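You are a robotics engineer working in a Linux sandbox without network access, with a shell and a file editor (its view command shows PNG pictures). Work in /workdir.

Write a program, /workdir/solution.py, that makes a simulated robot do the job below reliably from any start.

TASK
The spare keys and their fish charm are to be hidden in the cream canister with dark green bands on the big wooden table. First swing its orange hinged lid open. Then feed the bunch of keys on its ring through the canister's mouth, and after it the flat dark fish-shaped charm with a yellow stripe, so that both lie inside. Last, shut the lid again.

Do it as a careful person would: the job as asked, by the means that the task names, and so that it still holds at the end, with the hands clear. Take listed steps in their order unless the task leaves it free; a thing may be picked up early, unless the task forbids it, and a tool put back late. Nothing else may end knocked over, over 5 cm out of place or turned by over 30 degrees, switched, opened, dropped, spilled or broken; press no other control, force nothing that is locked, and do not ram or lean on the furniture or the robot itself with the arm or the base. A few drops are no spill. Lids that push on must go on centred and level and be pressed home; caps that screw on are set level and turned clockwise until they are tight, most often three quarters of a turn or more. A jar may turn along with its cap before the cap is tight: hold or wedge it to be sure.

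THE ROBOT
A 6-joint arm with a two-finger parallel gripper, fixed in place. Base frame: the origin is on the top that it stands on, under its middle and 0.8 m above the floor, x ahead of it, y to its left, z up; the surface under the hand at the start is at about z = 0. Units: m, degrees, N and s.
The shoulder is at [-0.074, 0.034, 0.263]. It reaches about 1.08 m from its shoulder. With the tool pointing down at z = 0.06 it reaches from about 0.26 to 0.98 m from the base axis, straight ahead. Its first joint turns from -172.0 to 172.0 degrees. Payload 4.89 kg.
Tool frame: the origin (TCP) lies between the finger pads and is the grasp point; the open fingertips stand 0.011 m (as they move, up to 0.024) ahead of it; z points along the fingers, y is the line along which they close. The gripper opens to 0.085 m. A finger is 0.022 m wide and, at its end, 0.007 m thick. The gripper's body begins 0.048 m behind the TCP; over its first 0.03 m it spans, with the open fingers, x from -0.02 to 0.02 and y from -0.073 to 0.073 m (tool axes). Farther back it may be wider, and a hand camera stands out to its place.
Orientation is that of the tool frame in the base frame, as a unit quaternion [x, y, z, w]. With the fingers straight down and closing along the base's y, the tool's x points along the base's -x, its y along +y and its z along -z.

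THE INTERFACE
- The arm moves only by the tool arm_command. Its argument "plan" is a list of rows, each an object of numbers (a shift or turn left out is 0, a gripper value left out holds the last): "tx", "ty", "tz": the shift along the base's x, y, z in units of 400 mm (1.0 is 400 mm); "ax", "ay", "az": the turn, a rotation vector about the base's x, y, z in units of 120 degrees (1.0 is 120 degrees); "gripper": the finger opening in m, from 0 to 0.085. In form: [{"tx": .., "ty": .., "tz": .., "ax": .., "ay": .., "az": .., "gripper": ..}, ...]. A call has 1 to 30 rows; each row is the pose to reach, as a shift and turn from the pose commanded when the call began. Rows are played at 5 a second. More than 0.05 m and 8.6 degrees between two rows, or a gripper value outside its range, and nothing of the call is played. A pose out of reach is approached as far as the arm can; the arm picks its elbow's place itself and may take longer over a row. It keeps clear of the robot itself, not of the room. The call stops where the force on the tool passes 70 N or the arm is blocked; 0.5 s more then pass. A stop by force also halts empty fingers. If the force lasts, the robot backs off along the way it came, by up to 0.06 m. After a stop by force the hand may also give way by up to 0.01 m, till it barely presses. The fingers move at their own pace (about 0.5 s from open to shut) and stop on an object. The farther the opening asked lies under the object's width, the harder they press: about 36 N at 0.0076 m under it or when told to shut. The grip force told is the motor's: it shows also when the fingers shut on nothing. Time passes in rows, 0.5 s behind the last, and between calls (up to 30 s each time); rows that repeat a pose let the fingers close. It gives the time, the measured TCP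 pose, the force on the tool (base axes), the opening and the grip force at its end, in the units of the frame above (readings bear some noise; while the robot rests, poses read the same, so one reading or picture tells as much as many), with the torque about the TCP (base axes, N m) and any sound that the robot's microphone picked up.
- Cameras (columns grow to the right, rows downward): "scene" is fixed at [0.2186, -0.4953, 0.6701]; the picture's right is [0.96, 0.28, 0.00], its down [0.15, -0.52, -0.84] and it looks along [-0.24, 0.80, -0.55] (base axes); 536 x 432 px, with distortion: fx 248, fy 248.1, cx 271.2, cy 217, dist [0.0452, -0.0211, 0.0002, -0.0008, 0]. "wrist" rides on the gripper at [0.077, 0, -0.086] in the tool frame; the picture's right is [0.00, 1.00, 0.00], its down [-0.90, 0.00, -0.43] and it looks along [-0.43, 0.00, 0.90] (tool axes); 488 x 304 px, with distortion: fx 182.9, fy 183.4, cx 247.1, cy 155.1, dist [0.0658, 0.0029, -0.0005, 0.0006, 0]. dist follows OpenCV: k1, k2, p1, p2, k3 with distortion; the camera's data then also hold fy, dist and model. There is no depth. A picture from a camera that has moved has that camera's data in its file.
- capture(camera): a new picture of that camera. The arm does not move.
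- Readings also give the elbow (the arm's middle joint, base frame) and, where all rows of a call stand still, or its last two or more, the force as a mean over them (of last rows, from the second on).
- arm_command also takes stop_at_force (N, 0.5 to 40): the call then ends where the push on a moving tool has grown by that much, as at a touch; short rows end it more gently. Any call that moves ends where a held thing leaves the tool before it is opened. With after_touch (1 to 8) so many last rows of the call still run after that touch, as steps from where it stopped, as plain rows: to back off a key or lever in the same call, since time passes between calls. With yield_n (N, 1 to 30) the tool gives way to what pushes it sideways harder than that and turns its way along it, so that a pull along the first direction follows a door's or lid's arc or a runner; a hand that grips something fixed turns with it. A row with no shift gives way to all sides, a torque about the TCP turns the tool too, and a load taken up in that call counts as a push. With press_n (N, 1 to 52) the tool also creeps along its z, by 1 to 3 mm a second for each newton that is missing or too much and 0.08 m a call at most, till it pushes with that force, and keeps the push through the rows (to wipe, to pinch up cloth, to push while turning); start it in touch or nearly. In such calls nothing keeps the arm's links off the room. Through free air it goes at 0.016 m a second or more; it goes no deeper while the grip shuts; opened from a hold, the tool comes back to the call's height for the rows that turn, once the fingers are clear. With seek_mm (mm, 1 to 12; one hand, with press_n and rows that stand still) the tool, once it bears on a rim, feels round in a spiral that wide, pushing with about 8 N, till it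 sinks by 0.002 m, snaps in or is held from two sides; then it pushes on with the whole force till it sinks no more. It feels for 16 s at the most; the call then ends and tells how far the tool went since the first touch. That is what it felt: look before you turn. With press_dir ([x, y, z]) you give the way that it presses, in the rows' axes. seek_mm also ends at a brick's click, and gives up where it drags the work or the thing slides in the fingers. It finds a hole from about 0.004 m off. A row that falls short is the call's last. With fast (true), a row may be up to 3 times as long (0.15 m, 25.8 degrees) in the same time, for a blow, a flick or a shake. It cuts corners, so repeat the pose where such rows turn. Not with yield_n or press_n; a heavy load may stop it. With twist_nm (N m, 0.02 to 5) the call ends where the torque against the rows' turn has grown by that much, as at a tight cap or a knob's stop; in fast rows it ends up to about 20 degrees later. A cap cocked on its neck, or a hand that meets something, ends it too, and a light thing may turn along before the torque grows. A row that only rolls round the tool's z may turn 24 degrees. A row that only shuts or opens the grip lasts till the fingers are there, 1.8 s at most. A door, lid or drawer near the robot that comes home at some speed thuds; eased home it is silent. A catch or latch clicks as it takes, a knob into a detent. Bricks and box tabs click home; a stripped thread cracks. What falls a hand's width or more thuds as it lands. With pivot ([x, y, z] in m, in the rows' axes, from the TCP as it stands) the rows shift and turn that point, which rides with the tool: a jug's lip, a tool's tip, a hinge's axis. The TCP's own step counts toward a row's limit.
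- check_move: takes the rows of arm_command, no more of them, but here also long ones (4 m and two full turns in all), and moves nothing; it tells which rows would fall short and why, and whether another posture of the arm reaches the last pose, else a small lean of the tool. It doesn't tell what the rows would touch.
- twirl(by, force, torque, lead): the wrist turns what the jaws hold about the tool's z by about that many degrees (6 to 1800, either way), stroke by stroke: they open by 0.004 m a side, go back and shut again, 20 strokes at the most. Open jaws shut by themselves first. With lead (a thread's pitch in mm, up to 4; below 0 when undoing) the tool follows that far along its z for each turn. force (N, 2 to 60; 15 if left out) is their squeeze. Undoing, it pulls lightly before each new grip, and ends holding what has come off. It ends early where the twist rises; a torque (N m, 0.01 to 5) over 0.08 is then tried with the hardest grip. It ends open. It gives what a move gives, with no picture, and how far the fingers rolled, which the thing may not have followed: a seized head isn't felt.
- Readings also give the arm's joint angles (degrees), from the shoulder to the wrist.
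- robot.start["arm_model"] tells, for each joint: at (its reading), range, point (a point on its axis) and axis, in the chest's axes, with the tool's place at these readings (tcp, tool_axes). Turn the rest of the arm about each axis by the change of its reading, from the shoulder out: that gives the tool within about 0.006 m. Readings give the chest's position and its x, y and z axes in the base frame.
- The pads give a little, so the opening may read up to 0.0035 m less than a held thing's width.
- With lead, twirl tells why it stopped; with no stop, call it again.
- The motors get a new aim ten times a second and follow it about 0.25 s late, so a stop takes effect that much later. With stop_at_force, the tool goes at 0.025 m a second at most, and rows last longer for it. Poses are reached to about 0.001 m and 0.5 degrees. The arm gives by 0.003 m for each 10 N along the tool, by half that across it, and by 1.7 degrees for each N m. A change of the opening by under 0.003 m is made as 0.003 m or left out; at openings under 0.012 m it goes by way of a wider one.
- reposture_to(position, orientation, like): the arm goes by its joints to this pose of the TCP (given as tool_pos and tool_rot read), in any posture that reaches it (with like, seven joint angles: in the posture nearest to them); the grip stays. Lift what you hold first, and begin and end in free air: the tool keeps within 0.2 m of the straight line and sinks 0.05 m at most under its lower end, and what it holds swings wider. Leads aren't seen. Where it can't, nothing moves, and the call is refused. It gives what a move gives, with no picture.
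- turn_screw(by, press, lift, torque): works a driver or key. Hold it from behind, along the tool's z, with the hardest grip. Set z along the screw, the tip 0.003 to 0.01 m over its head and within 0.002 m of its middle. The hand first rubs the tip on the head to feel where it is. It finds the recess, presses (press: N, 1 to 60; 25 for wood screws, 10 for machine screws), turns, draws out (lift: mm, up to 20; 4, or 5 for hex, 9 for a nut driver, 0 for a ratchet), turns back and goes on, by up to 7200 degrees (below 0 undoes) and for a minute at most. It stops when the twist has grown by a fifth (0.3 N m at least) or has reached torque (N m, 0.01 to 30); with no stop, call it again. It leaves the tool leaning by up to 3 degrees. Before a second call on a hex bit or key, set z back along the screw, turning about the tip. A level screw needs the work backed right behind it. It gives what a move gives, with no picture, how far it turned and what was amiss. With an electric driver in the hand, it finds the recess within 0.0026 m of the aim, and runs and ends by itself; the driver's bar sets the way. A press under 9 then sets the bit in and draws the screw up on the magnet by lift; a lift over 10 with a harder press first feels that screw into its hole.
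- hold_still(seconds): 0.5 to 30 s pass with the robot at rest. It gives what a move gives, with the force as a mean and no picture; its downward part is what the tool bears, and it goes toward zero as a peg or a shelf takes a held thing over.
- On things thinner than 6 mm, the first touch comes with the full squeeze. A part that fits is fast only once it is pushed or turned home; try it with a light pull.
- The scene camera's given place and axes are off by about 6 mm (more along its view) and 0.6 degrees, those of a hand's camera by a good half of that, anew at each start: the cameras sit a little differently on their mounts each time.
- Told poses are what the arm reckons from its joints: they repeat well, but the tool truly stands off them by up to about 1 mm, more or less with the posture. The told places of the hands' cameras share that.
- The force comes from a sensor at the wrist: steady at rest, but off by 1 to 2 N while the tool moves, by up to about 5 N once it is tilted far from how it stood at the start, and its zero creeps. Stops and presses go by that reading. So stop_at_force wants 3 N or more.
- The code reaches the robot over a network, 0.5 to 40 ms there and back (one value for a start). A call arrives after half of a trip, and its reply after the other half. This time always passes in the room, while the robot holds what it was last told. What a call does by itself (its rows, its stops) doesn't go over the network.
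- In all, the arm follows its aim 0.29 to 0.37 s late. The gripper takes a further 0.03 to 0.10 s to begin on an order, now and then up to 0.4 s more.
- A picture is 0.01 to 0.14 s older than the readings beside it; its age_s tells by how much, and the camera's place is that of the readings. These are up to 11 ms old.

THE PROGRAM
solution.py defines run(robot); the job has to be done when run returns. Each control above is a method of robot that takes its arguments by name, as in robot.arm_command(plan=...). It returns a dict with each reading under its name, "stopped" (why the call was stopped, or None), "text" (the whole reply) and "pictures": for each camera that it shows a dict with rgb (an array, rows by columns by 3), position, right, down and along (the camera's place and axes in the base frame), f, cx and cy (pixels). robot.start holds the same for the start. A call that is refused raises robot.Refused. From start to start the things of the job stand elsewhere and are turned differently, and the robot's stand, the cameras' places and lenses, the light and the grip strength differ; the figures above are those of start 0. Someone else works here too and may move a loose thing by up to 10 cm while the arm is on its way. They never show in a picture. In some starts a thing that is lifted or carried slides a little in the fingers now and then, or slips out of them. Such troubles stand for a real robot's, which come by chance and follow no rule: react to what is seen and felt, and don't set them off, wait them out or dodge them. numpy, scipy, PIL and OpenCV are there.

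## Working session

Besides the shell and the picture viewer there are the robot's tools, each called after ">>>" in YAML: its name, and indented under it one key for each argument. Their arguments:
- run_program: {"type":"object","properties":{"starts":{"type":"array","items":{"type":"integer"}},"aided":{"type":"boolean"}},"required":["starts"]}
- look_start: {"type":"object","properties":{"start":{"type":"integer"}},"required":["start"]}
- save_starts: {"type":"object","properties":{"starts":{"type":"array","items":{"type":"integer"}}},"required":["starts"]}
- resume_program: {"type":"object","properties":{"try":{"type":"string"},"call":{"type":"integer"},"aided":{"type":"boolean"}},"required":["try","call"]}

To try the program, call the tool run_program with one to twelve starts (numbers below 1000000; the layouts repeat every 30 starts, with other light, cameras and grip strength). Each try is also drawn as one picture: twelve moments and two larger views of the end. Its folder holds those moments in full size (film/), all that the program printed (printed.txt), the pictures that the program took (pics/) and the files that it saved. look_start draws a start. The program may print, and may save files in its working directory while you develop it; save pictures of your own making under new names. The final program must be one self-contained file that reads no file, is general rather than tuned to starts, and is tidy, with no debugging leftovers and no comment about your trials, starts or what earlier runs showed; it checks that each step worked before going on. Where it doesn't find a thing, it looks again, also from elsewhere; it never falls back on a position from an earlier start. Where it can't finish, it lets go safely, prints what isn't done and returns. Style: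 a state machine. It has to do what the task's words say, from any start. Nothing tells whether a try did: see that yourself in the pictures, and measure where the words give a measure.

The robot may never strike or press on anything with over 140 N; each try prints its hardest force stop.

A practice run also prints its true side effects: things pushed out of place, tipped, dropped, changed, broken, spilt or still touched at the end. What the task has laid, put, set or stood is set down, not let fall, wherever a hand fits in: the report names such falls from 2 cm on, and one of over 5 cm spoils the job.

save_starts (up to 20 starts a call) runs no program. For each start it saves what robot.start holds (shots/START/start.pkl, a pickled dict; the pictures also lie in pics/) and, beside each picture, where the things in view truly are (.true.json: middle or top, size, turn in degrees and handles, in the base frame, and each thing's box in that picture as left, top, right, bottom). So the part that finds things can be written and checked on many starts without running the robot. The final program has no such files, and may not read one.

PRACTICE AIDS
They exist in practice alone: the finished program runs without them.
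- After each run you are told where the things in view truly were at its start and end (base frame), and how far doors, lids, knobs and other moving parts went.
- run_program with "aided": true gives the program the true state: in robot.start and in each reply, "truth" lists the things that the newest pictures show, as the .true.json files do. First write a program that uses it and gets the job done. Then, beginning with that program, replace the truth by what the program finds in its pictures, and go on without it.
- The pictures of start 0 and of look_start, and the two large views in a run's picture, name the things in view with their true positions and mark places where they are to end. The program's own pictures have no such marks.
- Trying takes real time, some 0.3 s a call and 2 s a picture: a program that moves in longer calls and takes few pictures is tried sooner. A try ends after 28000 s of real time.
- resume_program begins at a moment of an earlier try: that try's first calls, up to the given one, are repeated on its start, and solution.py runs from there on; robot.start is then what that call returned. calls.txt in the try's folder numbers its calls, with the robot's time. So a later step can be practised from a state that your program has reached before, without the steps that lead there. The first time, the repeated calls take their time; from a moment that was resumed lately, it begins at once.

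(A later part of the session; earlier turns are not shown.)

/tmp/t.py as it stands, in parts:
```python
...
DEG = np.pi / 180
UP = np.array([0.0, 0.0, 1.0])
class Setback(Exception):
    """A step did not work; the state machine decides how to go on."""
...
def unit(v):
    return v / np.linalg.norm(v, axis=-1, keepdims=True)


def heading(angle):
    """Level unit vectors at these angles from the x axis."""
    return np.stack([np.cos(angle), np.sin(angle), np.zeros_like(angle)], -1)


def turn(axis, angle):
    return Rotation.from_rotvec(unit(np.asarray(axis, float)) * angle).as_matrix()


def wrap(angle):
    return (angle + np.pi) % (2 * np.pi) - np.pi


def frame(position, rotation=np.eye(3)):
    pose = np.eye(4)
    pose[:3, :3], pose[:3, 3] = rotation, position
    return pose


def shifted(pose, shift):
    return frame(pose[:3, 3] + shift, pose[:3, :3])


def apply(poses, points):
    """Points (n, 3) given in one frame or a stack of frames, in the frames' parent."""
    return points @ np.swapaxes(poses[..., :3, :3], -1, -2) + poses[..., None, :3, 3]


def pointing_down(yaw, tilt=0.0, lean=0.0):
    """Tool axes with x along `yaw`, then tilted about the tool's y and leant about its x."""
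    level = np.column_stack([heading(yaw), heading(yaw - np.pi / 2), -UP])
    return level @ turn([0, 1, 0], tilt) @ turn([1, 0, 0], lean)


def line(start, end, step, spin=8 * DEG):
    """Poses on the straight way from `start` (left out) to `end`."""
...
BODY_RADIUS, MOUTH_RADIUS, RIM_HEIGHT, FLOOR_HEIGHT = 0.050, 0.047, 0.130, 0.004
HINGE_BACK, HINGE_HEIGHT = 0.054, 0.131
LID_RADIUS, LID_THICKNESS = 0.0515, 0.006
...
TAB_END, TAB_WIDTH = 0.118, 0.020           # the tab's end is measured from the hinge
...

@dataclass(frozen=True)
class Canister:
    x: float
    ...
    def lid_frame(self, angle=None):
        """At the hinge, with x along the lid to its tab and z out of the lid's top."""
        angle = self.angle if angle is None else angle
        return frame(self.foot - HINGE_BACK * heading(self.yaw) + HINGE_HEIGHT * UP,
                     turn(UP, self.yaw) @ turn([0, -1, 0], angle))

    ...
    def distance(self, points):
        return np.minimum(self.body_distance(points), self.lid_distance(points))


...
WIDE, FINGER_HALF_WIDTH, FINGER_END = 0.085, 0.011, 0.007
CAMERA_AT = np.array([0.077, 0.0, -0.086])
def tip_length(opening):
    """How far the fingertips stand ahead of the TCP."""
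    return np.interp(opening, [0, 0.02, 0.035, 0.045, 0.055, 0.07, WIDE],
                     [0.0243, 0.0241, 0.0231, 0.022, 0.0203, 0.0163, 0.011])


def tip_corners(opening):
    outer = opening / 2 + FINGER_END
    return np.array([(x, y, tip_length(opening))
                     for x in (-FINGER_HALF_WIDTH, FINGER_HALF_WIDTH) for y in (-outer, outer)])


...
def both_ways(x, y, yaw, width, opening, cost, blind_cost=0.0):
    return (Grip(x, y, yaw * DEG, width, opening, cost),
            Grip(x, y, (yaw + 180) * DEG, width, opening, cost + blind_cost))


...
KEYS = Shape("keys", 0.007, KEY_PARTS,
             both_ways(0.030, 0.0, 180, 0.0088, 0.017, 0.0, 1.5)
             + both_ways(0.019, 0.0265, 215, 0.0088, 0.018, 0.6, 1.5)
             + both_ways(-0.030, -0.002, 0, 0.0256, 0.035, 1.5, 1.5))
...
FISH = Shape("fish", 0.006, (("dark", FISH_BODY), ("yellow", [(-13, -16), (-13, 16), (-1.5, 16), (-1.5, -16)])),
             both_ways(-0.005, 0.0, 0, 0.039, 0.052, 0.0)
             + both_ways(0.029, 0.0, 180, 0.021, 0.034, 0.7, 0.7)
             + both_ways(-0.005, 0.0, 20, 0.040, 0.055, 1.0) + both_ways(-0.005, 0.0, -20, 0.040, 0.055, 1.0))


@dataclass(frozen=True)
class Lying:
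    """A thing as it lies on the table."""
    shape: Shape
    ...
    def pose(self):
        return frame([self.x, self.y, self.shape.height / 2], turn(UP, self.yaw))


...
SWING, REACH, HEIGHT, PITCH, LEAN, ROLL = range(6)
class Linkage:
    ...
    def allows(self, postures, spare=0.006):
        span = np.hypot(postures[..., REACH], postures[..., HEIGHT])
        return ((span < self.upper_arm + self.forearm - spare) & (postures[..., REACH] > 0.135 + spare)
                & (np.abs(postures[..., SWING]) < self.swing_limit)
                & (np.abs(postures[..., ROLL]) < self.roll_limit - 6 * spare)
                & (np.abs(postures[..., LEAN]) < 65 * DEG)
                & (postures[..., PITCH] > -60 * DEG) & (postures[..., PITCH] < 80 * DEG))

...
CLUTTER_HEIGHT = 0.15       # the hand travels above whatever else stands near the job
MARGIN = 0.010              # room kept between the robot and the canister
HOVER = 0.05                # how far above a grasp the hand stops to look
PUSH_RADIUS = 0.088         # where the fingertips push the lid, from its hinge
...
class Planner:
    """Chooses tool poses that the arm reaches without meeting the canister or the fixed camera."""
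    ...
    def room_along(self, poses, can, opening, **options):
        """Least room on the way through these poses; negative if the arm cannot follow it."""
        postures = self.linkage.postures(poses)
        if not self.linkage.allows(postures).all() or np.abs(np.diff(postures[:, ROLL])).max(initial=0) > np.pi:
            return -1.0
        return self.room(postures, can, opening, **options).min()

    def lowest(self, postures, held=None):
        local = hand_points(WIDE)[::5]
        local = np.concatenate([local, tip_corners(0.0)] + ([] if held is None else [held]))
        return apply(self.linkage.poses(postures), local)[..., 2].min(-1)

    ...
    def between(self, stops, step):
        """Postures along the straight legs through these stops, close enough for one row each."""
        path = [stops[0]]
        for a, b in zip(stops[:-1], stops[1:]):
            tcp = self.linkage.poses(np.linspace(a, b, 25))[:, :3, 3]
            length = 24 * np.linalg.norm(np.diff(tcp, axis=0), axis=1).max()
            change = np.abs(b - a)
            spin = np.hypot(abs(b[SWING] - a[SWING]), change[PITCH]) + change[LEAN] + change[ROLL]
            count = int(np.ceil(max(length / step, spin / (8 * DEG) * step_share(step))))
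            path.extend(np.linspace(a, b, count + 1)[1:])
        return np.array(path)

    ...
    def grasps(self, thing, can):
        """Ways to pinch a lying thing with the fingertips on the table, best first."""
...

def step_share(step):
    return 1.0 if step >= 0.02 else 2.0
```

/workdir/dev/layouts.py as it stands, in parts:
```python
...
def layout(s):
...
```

```bash
cd /workdir/src; python3 - <<'E'
s=open('15_things.py').read()
a=s.index('             both_ways(-0.005, 0.0, 0, 0.039'); b=s.index('@dataclass(frozen=True)\nclass Lying')
s=s[:a]+'''             both_ways(-0.005, 0.0, 0, 0.039, 0.052, 0.0)
             + both_ways(0.029, 0.0, 180, 0.020, 0.034, 0.9, 0.7)
             + both_ways(0.0005, 0.0, 90, 0.069, 0.081, 3.0)
             + sum((both_ways(-0.005, 0.0, skew, 0.039, 0.052 + abs(skew) / 4000, (skew / 20) ** 2)
                    for skew in (-12, 12, -24, 24, -36, 36)), ()))


'''+s[b:]
open('15_things.py','w').write(s)
s=open('30_plan.py').read()
s=s.replace("""            spin = np.hypot(abs(b[SWING] - a[SWING]), change[PITCH]) + change[LEAN] + change[ROLL]
            count = int(np.ceil(max(length / step, spin / (8 * DEG) * step_share(step))))
""","""            spin = np.hypot(change[SWING], change[PITCH]) + change[LEAN] + change[ROLL]
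            count = int(np.ceil(max(length / step, spin / min(8 * DEG, step / 0.17))))
""")
s=s[:s.index('\n\ndef step_share')]
s+='''
    def view(self, spot, height, can, now, points=None, roll=None, held=None):
        """A tool pose that puts the camera about `height` over `spot`, with `points` in its sight."""
        roll = self.linkage.postures(now)[ROLL] if roll is None else roll
        inward = unit((self.linkage.hub - spot) * [1, 1, 0])
        poses, costs = [], []
        for back, lower in itertools.product((0, 0.05, 0.1, 0.17, 0.25), (0, 0.04)):
            eye = spot + (height - lower) * UP + back * inward
            aim = turn(np.cross(inward, UP), -np.arctan2(back, height - lower))
            for yaw, tilt in itertools.product(np.arange(0, 360, 15), (0, 7, 14, 21)):
                axes = aim @ pointing_down(yaw * DEG, tilt * DEG)
                poses.append(frame(eye - axes @ CAMERA_AT, axes))
                costs.append(12 * back + 15 * lower + abs(tilt - 11) / 25)
        poses = np.array(poses)
        postures = self.linkage.postures(poses)
        costs = np.array(costs) + 0.4 * np.abs(postures[:, ROLL] - roll)
        points = spot[None] if points is None else points
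        costs += 12 * (1 - np.array([in_sight(pose, points, can) for pose in poses]))
        for k in np.argsort(costs):
            if (self.linkage.allows(postures[k]) and self.lowest(postures[k], held) > min(height - 0.13, CLUTTER_HEIGHT)
                    and self.room(postures[k][None], can, WIDE, held)[0] > 1.5 * MARGIN):
                return poses[k]
        raise Setback("no place to look from")

    def lookout(self, bearing):
        """A high pose near the robot's own base, looking outward along `bearing`."""
        return frame(self.linkage.hub * [1, 1, 0] + 0.44 * heading(bearing) + 0.39 * UP,
                     pointing_down(bearing + np.pi, -27 * DEG))

    def lid_lift(self, can, end):
        """The poses that pinch the lid's tab and swing it to `end`: (way in, swing, way out)."""
        best = None
        for pitch, lean, flipped in itertools.product((30, 20, 40, 10, 0, 50), (0, 8, -8, 16, -16, 24, -24), (0, 1)):
            axes = pointing_down(np.pi * (1 - flipped), (1 - 2 * flipped) * pitch * DEG, lean * DEG)
            depth = 0.007 * np.cos(2 * min(pitch, 45) * DEG) + 0.01 * abs(np.sin(lean * DEG))
            corner = np.array([HINGE_BACK + LID_RADIUS + 0.0025, 0, LID_THICKNESS / 2 - depth])
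            hold = frame(corner - axes @ [(1 - 2 * flipped) * FINGER_HALF_WIDTH, 0, tip_length(TAB_WIDTH)], axes)
            hold[1, 3] = -(depth + 0.003) * np.sin(lean * DEG) * 0 + hold[1, 3]
            clear = shifted(hold, -0.045 * axes[:, 2])
            angles = np.linspace(can.angle, end, 21)
            swing = np.array([can.lid_frame(angle) @ hold for angle in angles])
            before, after = can.lid_frame() @ clear, can.lid_frame(end) @ clear
            room = self.room_along(np.concatenate([[before], swing, [after]]), can, 0.04, free_tips=0.04,
                                   lid_angles=np.r_[can.angle, angles, end])
            slant = np.arccos(-swing[[0, -1], 2, 2]).max()
            cost = (slant / (35 * DEG)) ** 2 + (lean / 10) ** 2 + 0.7 * flipped
            if room > 0.001 and (best is None or cost < best[0]):
                best = cost, before, swing, after
        if best is None:
            raise Setback("the lid's tab is out of reach")
        return best[1:]

    def lid_push(self, can, end):
        """Poses that take the shut fingertips along the lid's arc and so push it to `end`."""
        side = np.sign(can.angle - end)
        angles = np.linspace(can.angle + side * (24 if side < 0 else 17) * DEG, end, 30)
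        lids = [can.lid_frame(angle) for angle in angles]
        lid_angles = np.minimum(angles, can.angle) if side > 0 else np.maximum(angles, can.angle)
        across = np.cross(UP, unit((can.foot - self.linkage.hub) * [1, 1, 0]))
        best = None
        for skew, outward, trail in itertools.product((0, 180, 15, 165, -15, -165), (0, 8, 16, 24, 32), (0, 12)):
            axes = (turn(across, -outward * DEG) @ turn(lids[0][:3, 1], -side * trail * DEG)
                    @ pointing_down(can.yaw + skew * DEG))
            corners = tip_corners(0.0) @ axes.T
            middle = corners.mean(0)
            poses = []
            for lid in lids:
                gap = ((middle - corners) @ (side * lid[:3, 2])).max()
                touch = [PUSH_RADIUS, 0, LID_THICKNESS + gap if side > 0 else -gap]
                poses.append(frame(apply(lid, np.array([touch]))[0] - middle, axes))
            path = np.array([shifted(poses[0], 0.05 * UP)] + poses)
            room = self.room_along(path, can, 0.0, free_tips=0.055, lid_angles=np.r_[can.angle, lid_angles])
            cost = (outward / 16) ** 2 + abs(np.sin(skew * DEG)) + 0.2 * (trail == 0) + 0.3 * (skew > 90)
            if room > 0.002 and (best is None or cost < best[0]):
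                best = cost, path
        if best is None:
            raise Setback("the lid is out of reach")
        return best[1]

    def feeding(self, can, held, opening, like=None):
        """(over the mouth, as deep as the hand fits) with the held points centred on the mouth."""
        across = np.cross(UP, unit((can.foot - self.linkage.hub) * [1, 1, 0]))
        choices = [like[:3, :3]] if like is not None else [
            turn(across, -outward * DEG) @ pointing_down(can.yaw + skew * DEG, tilt * DEG)
            for skew, tilt, outward in itertools.product(range(-100, 101, 20), (-20, -10, 0, 10, 20), (0, 10))]
        best = None
        for axes in choices:
            points = held @ axes.T
            middle, radius = cv2.minEnclosingCircle(points[:, :2].astype(np.float32) * 1000)
            over = frame([can.x - middle[0] / 1000, can.y - middle[1] / 1000,
                          RIM_HEIGHT + 0.025 - points[:, 2].min()], axes)
            depths = np.arange(0, 0.09, 0.004)
            postures = self.linkage.postures(np.array([shifted(over, -depth * UP) for depth in depths]))
            if radius / 1000 > MOUTH_RADIUS - 0.003 or not self.linkage.allows(postures).all():
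                continue
            room = self.room(postures, can, opening)
            fits = int(np.argmin(np.r_[room > 0.0045, False]))
            if fits < 7:
                continue
            cost = (-60 * depths[fits - 1] + 0.15 * radius + 2 * max(0.0, 1 - room[0] / 0.025)
                    + np.arccos(-axes[2, 2]) + 0.1 * abs(postures[0, ROLL]))
            if best is None or cost < best[0]:
                best = cost, over, shifted(over, -depths[fits - 1] * UP)
        return None if best is None else best[1:]


def in_sight(pose, points, can):
    """The share of the points that the hand's camera sees, clear of the fingers and the canister."""
    eye = apply(pose, CAMERA_AT[None])[0]
    x, y, z = ((points - eye) @ pose[:3, :3]).T
    depth, down = -0.43 * x + 0.903 * z, -0.903 * x - 0.43 * z
    seen = (np.abs(y) < 1.1 * depth) & (down > -0.72 * depth) & (down < 0.11 * depth)
    if can is not None and points[:, 2].max() < RIM_HEIGHT / 2:
        rays = np.linspace(points, eye, 30)
        seen &= can.distance(rays[2:]).min(0) > 0.006
    return seen.mean()


'''
s=s.replace("            hold[1, 3] = -(depth + 0.003) * np.sin(lean * DEG) * 0 + hold[1, 3]\n","")
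open('30_plan.py','w').write(s)
E
cd ..; cat src/00_head.py src/10_models.py src/15_things.py src/20_kin.py src/30_plan.py > /tmp/t.py; time python3 - <<'E'
import sys,time; sys.path[:0]=['/tmp','/workdir/dev']
from t import *; from layouts import layout
def slant(p): return np.degrees(np.arccos(-p[2,2]))
for s in range(30):
    d,c,k,f=layout(s); P=Planner(d); out=f'{s:2d}'; t0=time.time()
    for ang in (105,0):
        can=Canister(*c,ang*DEG); g=P.grasps(Lying(FISH,*f),can)
        if g:
            b=g[0]; room=P.room_along(line(shifted(b.pose,HOVER*UP),b.pose,0.018),can,b.grip.opening)
            out+=f' | g{FISH.grips.index(b.grip):2d} c{b.cost:.1f} t{slant(b.pose):2.0f} r{room*1000:3.0f}'
        else: out+=' | -----------------'
    out+=f' {time.time()-t0:.1f}s'; t0=time.time()
    try:
        b,sw,a=P.lid_lift(Canister(*c,0),60*DEG); out+=f' | lift {slant(sw[0]):.0f} {slant(sw[-1]):.0f}'
    except Setback: out+=' | lift FAIL'
    for a0,a1 in ((60,105),(105,3)):
        try: p=P.lid_push(Canister(*c,a0*DEG),a1*DEG); out+=f' push {slant(p[0]):.0f}'
        except Setback: out+=' push FAIL'
    out+=f' {time.time()-t0:.1f}s'; t0=time.time()
    for shape in (KEYS,FISH):
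        g=shape.grips[0]; th=Lying(shape,0,0,0); tool=frame([g.x,g.y,tip_length(g.width)],pointing_down(g.yaw))
        held=apply(np.linalg.inv(tool)@th.pose,shape.outline)
        r=P.feeding(Canister(*c,105*DEG),held,g.width+0.009)
        out+=' | feed FAIL' if r is None else f' | feed z{apply(r[1],held)[:,2].mean():.3f} t{slant(r[1]):.0f} y{np.degrees(wrap(np.arctan2(r[1][1,0],r[1][0,0])-c[2])):.0f}'
    print(out+f' {time.time()-t0:.1f}s')
E
```

```text
 0 | g 0 c0.0 t 0 r118 | g 0 c0.0 t 0 r116 0.8s | lift 30 30 push 12 push 12 1.4s | feed z0.096 t20 y40 | feed z0.105 t20 y40 1.2s
 1 | g 0 c0.0 t 0 r 28 | g 0 c0.0 t 0 r 42 0.9s | lift 30 30 push 12 push 12 1.6s | feed z0.101 t29 y-58 | feed z0.105 t20 y-40 1.2s
 2 | g 5 c6.1 t35 r 17 | g 9 c0.5 t 0 r 36 0.7s | lift 30 30 push 12 push 12 1.4s | feed z0.096 t20 y40 | feed z0.105 t20 y40 1.2s
 3 | g 5 c6.1 t25 r  9 | g 9 c0.5 t 0 r 29 0.7s | lift 40 20 push 12 push 0 1.3s | feed z0.098 t30 y-41 | feed z0.105 t20 y-40 1.6s
 4 | g15 c9.6 t45 r  5 | g 6 c0.4 t 0 r 31 0.8s | lift 30 30 push 12 push 12 1.4s | feed z0.098 t30 y-60 | feed z0.105 t20 y-40 1.2s
 5 | ----------------- | g 0 c0.4 t15 r 34 0.6s | lift 40 20 push 12 push 0 1.0s | feed z0.098 t30 y20 | feed z0.105 t20 y0 1.5s
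 6 | g 0 c0.0 t 0 r 57 | g 0 c0.0 t 0 r 56 1.0s | lift 30 30 push 12 push 12 1.6s | feed z0.097 t30 y-58 | feed z0.105 t20 y-40 1.2s
 7 | g 0 c0.0 t 0 r 99 | g 0 c0.0 t 0 r131 0.8s | lift 30 30 push 12 push 12 2.3s | feed z0.097 t30 y-58 | feed z0.105 t20 y-40 1.2s
 8 | g 8 c0.7 t15 r 28 | g 0 c0.4 t15 r 57 0.9s | lift 40 20 push 12 push 0 1.0s | feed z0.094 t30 y-0 | feed z0.105 t20 y0 1.5s
 9 | g 0 c0.0 t 0 r 61 | g 0 c0.0 t 0 r 62 1.1s | lift 30 30 push 12 push 12 1.4s | feed z0.098 t30 y-41 | feed z0.105 t20 y-40 1.5s
10 | g 3 c3.3 t30 r 19 | g 2 c2.9 t25 r 18 0.8s | lift 30 30 push 12 push 12 1.2s | feed z0.097 t29 y58 | feed z0.105 t20 y40 1.2s
11 | g 0 c0.0 t 0 r 81 | g 0 c0.0 t 0 r 79 1.4s | lift 30 30 push 12 push 12 2.6s | feed z0.094 t30 y-60 | feed z0.105 t20 y-40 2.1s
12 | g 0 c0.2 t10 r 29 | g 0 c0.0 t 0 r 40 1.7s | lift 30 30 push 12 push 12 2.3s | feed z0.097 t29 y58 | feed z0.105 t20 y40 1.8s
13 | g 0 c0.0 t 0 r 27 | g 0 c0.0 t 0 r 30 1.7s | lift 30 30 push 12 push 12 2.6s | feed z0.098 t30 y-80 | feed z0.105 t20 y-40 2.0s
14 | g 0 c0.0 t 0 r 56 | g 0 c0.0 t 0 r109 0.7s | lift 30 30 push 12 push 12 1.3s | feed z0.098 t30 y-61 | feed z0.105 t20 y-40 1.1s
15 | g 0 c0.0 t 5 r 29 | g 0 c0.0 t 5 r 27 1.1s | lift 30 30 push 12 push 12 1.9s | feed z0.096 t20 y-40 | feed z0.105 t20 y-40 1.2s
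16 | ----------------- | ----------------- 0.5s | lift 50 13 push 12 push 16 1.0s | feed z0.098 t30 y-81 | feed z0.105 t20 y-40 1.0s
17 | g 0 c0.6 t 0 r 18 | g 0 c0.3 t 0 r 19 0.9s | lift 20 40 push 12 push 12 1.5s | feed z0.096 t20 y40 | feed z0.105 t20 y40 1.2s
18 | g 6 c0.4 t 0 r 26 | g 6 c0.4 t 0 r 25 0.6s | lift 10 50 push 12 push 12 0.6s | feed z0.096 t20 y-40 | feed z0.105 t20 y-40 1.0s
19 | g 0 c0.0 t 0 r 47 | g 0 c0.0 t 0 r118 0.6s | lift 30 30 push 12 push 12 1.2s | feed z0.094 t30 y-20 | feed z0.105 t20 y-40 1.2s
20 | g 0 c0.0 t 5 r 27 | g 0 c0.0 t 0 r 67 0.9s | lift 30 30 push 12 push 12 1.3s | feed z0.101 t29 y58 | feed z0.105 t20 y40 1.0s
21 | g 0 c0.2 t10 r 28 | g 6 c0.4 t 0 r 25 1.1s | lift 30 30 push 12 push 12 2.2s | feed z0.096 t20 y40 | feed z0.105 t20 y40 1.8s
22 | g 0 c0.0 t 0 r 37 | g 0 c0.0 t 0 r 66 1.1s | lift 30 30 push 12 push 12 1.2s | feed z0.098 t30 y-1 | feed z0.105 t20 y0 1.7s
23 | g 0 c0.0 t 0 r 45 | g 0 c0.0 t 0 r 44 1.4s | lift 30 30 push 12 push 12 1.5s | feed z0.101 t29 y-58 | feed z0.105 t20 y-40 1.1s
24 | g 4 c3.7 t20 r 25 | g 9 c0.5 t 0 r 33 1.2s | lift 50 10 push 12 push 8 1.1s | feed z0.098 t30 y-1 | feed z0.105 t20 y0 2.0s
25 | g 0 c0.0 t 0 r 89 | g 0 c0.0 t 0 r 81 1.1s | lift 30 30 push 12 push 12 1.6s | feed z0.096 t20 y40 | feed z0.105 t20 y40 1.5s
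26 | g 9 c0.5 t 0 r 34 | g 9 c0.5 t 5 r 29 0.9s | lift 20 40 push 12 push 12 0.8s | feed z0.096 t20 y-40 | feed z0.105 t20 y-40 1.3s
27 | ----------------- | ----------------- 0.6s | lift 13 50 push 12 push 12 1.0s | feed z0.096 t20 y40 | feed z0.105 t20 y40 0.9s
28 | g 9 c1.1 t20 r 30 | g 9 c0.8 t10 r 20 0.8s | lift 30 30 push 12 push 12 1.3s | feed z0.096 t20 y40 | feed z0.105 t20 y40 0.9s
29 | g 0 c0.0 t 0 r 42 | g 0 c0.0 t 0 r151 0.7s | lift 30 30 push 12 push 12 0.9s | feed z0.094 t30 y20 | feed z0.105 t20 y0 1.2s/tmp/t.py:514: RuntimeWarning: invalid value encountered in arccos
  slant = np.arccos(-swing[[0, -1], 2, 2]).max()

real	1m52.915s
user	1m34.484s
sys	0m18.307s
```

```bash
cd /workdir; ls; ls src dev runs; wc -l src/*; cat src/00_head.py src/10_models.py src/15_things.py
```

```text
dev
pics
runs
shots
solution.py
src
start0
survey.py
dev:
base.py
layouts.py
mont.py
vis.py

runs:
002_start1
004_start20
005_start20
006_start20
007_start20
008_start20
009_start20
010_start10
011_start20

src:
00_head.py
10_models.py
15_things.py
20_kin.py
30_plan.py
   83 src/00_head.py
  102 src/10_models.py
   74 src/15_things.py
   86 src/20_kin.py
  242 src/30_plan.py
  587 total
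"""Hide the keys and their fish charm in the tea canister.

A state machine (class Job) finds the canister, swings its lid open, feeds the keys and then the
fish through the mouth and shuts the lid. Things are found by laying models of their shapes over
the pictures; every motion is checked against a model of the arm and the canister before it is made.
Lengths are in metres and angles in radians, in the robot's base frame, unless said otherwise.
"""
import itertools
from dataclasses import dataclass, replace
from functools import lru_cache

import cv2
import numpy as np
from scipy.spatial.transform import Rotation

DEG = np.pi / 180
UP = np.array([0.0, 0.0, 1.0])


class Setback(Exception):
    """A step did not work; the state machine decides how to go on."""


# ------------------------------------------------------------------------------------ geometry

def unit(v):
    return v / np.linalg.norm(v, axis=-1, keepdims=True)


def heading(angle):
    """Level unit vectors at these angles from the x axis."""
    return np.stack([np.cos(angle), np.sin(angle), np.zeros_like(angle)], -1)


def turn(axis, angle):
    return Rotation.from_rotvec(unit(np.asarray(axis, float)) * angle).as_matrix()


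def wrap(angle):
    return (angle + np.pi) % (2 * np.pi) - np.pi


def frame(position, rotation=np.eye(3)):
    pose = np.eye(4)
    pose[:3, :3], pose[:3, 3] = rotation, position
    return pose


def shifted(pose, shift):
    return frame(pose[:3, 3] + shift, pose[:3, :3])


def apply(poses, points):
    """Points (n, 3) given in one frame or a stack of frames, in the frames' parent."""
    return points @ np.swapaxes(poses[..., :3, :3], -1, -2) + poses[..., None, :3, 3]


def pointing_down(yaw, tilt=0.0, lean=0.0):
    """Tool axes with x along `yaw`, then tilted about the tool's y and leant about its x."""
    level = np.column_stack([heading(yaw), heading(yaw - np.pi / 2), -UP])
    return level @ turn([0, 1, 0], tilt) @ turn([1, 0, 0], lean)


def line(start, end, step, spin=8 * DEG):
    """Poses on the straight way from `start` (left out) to `end`."""
    shift = end[:3, 3] - start[:3, 3]
    twist = Rotation.from_matrix(end[:3, :3] @ start[:3, :3].T).as_rotvec()
    count = int(max(1, np.ceil(np.linalg.norm(shift) / step), np.ceil(np.linalg.norm(twist) / spin)))
    return np.array([frame(start[:3, 3] + part * shift,
                           Rotation.from_rotvec(part * twist).as_matrix() @ start[:3, :3])
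                     for part in np.arange(1, count + 1) / count])


def circle(radius, z=0.0, count=48):
    return radius * heading(np.arange(count) * 2 * np.pi / count) + z * UP


def box_distance(*spans):
    """Signed distance to a box, given (coordinate, low, high) for each of its axes."""
    out = [np.maximum(low - value, value - high) for value, low, high in spans]
    return np.sqrt(sum(np.maximum(o, 0) ** 2 for o in out)) + np.minimum(np.maximum.reduce(out), 0)


# -------------------------------------------------------------------------------- the canister

BODY_RADIUS, MOUTH_RADIUS, RIM_HEIGHT, FLOOR_HEIGHT = 0.050, 0.047, 0.130, 0.004
HINGE_BACK, HINGE_HEIGHT = 0.054, 0.131
LID_RADIUS, LID_THICKNESS = 0.0515, 0.006
LID_TOP = HINGE_HEIGHT + LID_THICKNESS
TAB_END, TAB_WIDTH = 0.118, 0.020           # the tab's end is measured from the hinge
WIDE_OPEN, OPEN_ENOUGH = 105 * DEG, 97 * DEG


@dataclass(frozen=True)
class Canister:
    x: float
    y: float
    yaw: float = 0.0        # from the middle towards the shut lid's tab
    angle: float = 0.0      # how far the lid is open

    @property
    def foot(self):
        return np.array([self.x, self.y, 0.0])

    def lid_frame(self, angle=None):
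        """At the hinge, with x along the lid to its tab and z out of the lid's top."""
        angle = self.angle if angle is None else angle
        return frame(self.foot - HINGE_BACK * heading(self.yaw) + HINGE_HEIGHT * UP,
                     turn(UP, self.yaw) @ turn([0, -1, 0], angle))

    def body_distance(self, points):
        radius = np.hypot(points[..., 0] - self.x, points[..., 1] - self.y)
        return box_distance((radius, MOUTH_RADIUS, BODY_RADIUS), (points[..., 2], -1, RIM_HEIGHT))

    def lid_distance(self, points, angle=None):
        angle = self.angle if angle is None else angle
        shut = self.lid_frame(0.0)
        ahead, across, high = np.moveaxis((points - shut[:3, 3]) @ shut[:3, :3], -1, 0)
        along = ahead * np.cos(angle) + high * np.sin(angle)
        above = (high * np.cos(angle) - ahead * np.sin(angle), 0, LID_THICKNESS)
        disc = box_distance((np.hypot(along - HINGE_BACK, across), -1, LID_RADIUS), above)
        tab = box_distance((along, HINGE_BACK, TAB_END), (across, -TAB_WIDTH / 2, TAB_WIDTH / 2), above)
        return np.minimum(disc, tab)

    def distance(self, points):
        return np.minimum(self.body_distance(points), self.lid_distance(points))


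# ------------------------------------------------------------------------------------ the hand

WIDE, FINGER_HALF_WIDTH, FINGER_END = 0.085, 0.011, 0.007
CAMERA_AT = np.array([0.077, 0.0, -0.086])


def tip_length(opening):
    """How far the fingertips stand ahead of the TCP."""
    return np.interp(opening, [0, 0.02, 0.035, 0.045, 0.055, 0.07, WIDE],
                     [0.0243, 0.0241, 0.0231, 0.022, 0.0203, 0.0163, 0.011])


def tip_corners(opening):
    outer = opening / 2 + FINGER_END
    return np.array([(x, y, tip_length(opening))
                     for x in (-FINGER_HALF_WIDTH, FINGER_HALF_WIDTH) for y in (-outer, outer)])


def section(z, x0, x1, y0, y1):
    return np.array([(x0, y0, z), (x1, y0, z), (x1, y1, z), (x0, y1, z)])


def finger_sections(opening):
    """Cross-sections of each finger and its links in the tool frame, from the tip backwards."""
    tip, gap = tip_length(opening), opening / 2
    knuckle = min(0.066 + gap / 5, 0.074)
    finger = np.array([section(tip, -0.011, 0.011, gap, gap + FINGER_END),
                       section(tip - 0.010, -0.011, 0.011, gap, gap + 0.012),
                       section(tip - 0.038, -0.012, 0.012, gap, gap + 0.016),
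                       section(tip - 0.043, -0.014, 0.014, gap - 0.002, min(gap + 0.034, knuckle)),
                       section(tip - 0.060, -0.020, 0.020, gap - 0.008, min(gap + 0.046, knuckle)),
                       section(-0.062, -0.020, 0.020, 0.0, knuckle),
                       section(-0.100, -0.020, 0.020, 0.0, knuckle - 0.006)])
    return [finger, finger * [1, -1, 1]]


def skin(sections, spacing=0.008):
    """Points on the surface that joins these cross-sections."""
    points = []
    for near, far in zip(sections[:-1], sections[1:]):
        for part in np.linspace(0, 1, 2 + int(np.abs(far - near).max() / spacing)):
            ring = near + part * (far - near)
            for a, b in zip(ring, np.roll(ring, -1, 0)):
                points.append(np.linspace(a, b, 1 + int(np.linalg.norm(b - a) / spacing), endpoint=False))
    return np.concatenate(points)


@lru_cache(maxsize=None)
def hand_points(opening):
    """Points on the fingers, the gripper's body, the box on its back and the camera."""
    parts = [skin(finger) for finger in finger_sections(opening)]
    parts += [circle(0.039, z, 20) for z in np.arange(-0.080, -0.19, -0.012)]
    parts.append(skin([section(z, -0.057, -0.038, -0.020, 0.020) for z in (-0.082, -0.130)], 0.012))
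    parts.append(skin([section(z, 0.040, 0.102, -0.017, 0.017) for z in (-0.080, -0.128)], 0.012))
    return np.concatenate(parts)


# ------------------------------------------------------------------------ the keys and the fish

@dataclass(frozen=True)
class Grip:
    """A place to pinch a thing, in its own frame; `yaw` is the direction of the tool's x."""
    x: float
    y: float
    yaw: float
    width: float
    opening: float
    cost: float


@dataclass(frozen=True, eq=False)
class Shape:
    """A flat thing: its parts as (look, corners in mm) from the bottom up, and where to pinch it."""
    name: str
    height: float
    parts: tuple
    grips: tuple

    @property
    def outline(self):
        corners = np.concatenate([part for _, part in self.parts]).astype(np.float32)
        hull = cv2.convexHull(corners)[:, 0] / 1000
        return np.column_stack([hull, np.zeros(len(hull))])


def mirrored(parts):
    return tuple((look, [(x, -y) for x, y in corners]) for look, corners in parts)


def both_ways(x, y, yaw, width, opening, cost, blind_cost=0.0):
    return (Grip(x, y, yaw * DEG, width, opening, cost),
            Grip(x, y, (yaw + 180) * DEG, width, opening, cost + blind_cost))


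KEY_PARTS = (
    ("steel", [(3, -18), (8, -11), (30, -25), (30, -30), (26, -32)]),
    ("blue", [(-17, -14), (-13, -7), (7, -12), (-2, -24)]),
    ("brass", [(7, -4), (7, 4), (34, 4), (36.5, 0), (34, -4)]),
    ("steel", [(-12, -11), (-12, 0), (7, 5), (7, -11)]),
    ("wire", [(-34, -2), (-30, 7), (-21, 11), (-12, 7), (-8, -2), (-12, -11), (-21, -15), (-30, -11)]),
    ("steel", [(-2, 19), (4, 10), (25, 25), (26, 30), (21, 32)]),
    ("dark", [(-21, 10), (-10, -5), (0, -3), (7, 5), (-2, 20), (-7, 22)]))
KEYS = Shape("keys", 0.007, KEY_PARTS,
             both_ways(0.030, 0.0, 180, 0.0088, 0.017, 0.0, 1.5)
             + both_ways(0.019, 0.0265, 215, 0.0088, 0.018, 0.6, 1.5)
             + both_ways(-0.030, -0.002, 0, 0.0256, 0.035, 1.5, 1.5))

FISH_BODY = [(-34, 4), (-28, 13), (-16, 18), (-3, 19.5), (9, 17), (18, 9.5), (35, 11),
             (35, -11), (18, -9.5), (9, -17), (-3, -19.5), (-16, -18), (-28, -13), (-34, -4)]
FISH = Shape("fish", 0.006, (("dark", FISH_BODY), ("yellow", [(-13, -16), (-13, 16), (-1.5, 16), (-1.5, -16)])),
             both_ways(-0.005, 0.0, 0, 0.039, 0.052, 0.0)
             + both_ways(0.029, 0.0, 180, 0.020, 0.034, 0.9, 0.7)
             + both_ways(0.0005, 0.0, 90, 0.069, 0.081, 3.0)
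             + sum((both_ways(-0.005, 0.0, skew, 0.039, 0.052 + abs(skew) / 4000, (skew / 20) ** 2)
                    for skew in (-12, 12, -24, 24, -36, 36)), ()))


@dataclass(frozen=True)
class Lying:
    """A thing as it lies on the table."""
    shape: Shape
    x: float
    y: float
    yaw: float
    score: float = 0.0

    @property
    def pose(self):
        return frame([self.x, self.y, self.shape.height / 2], turn(UP, self.yaw))
```

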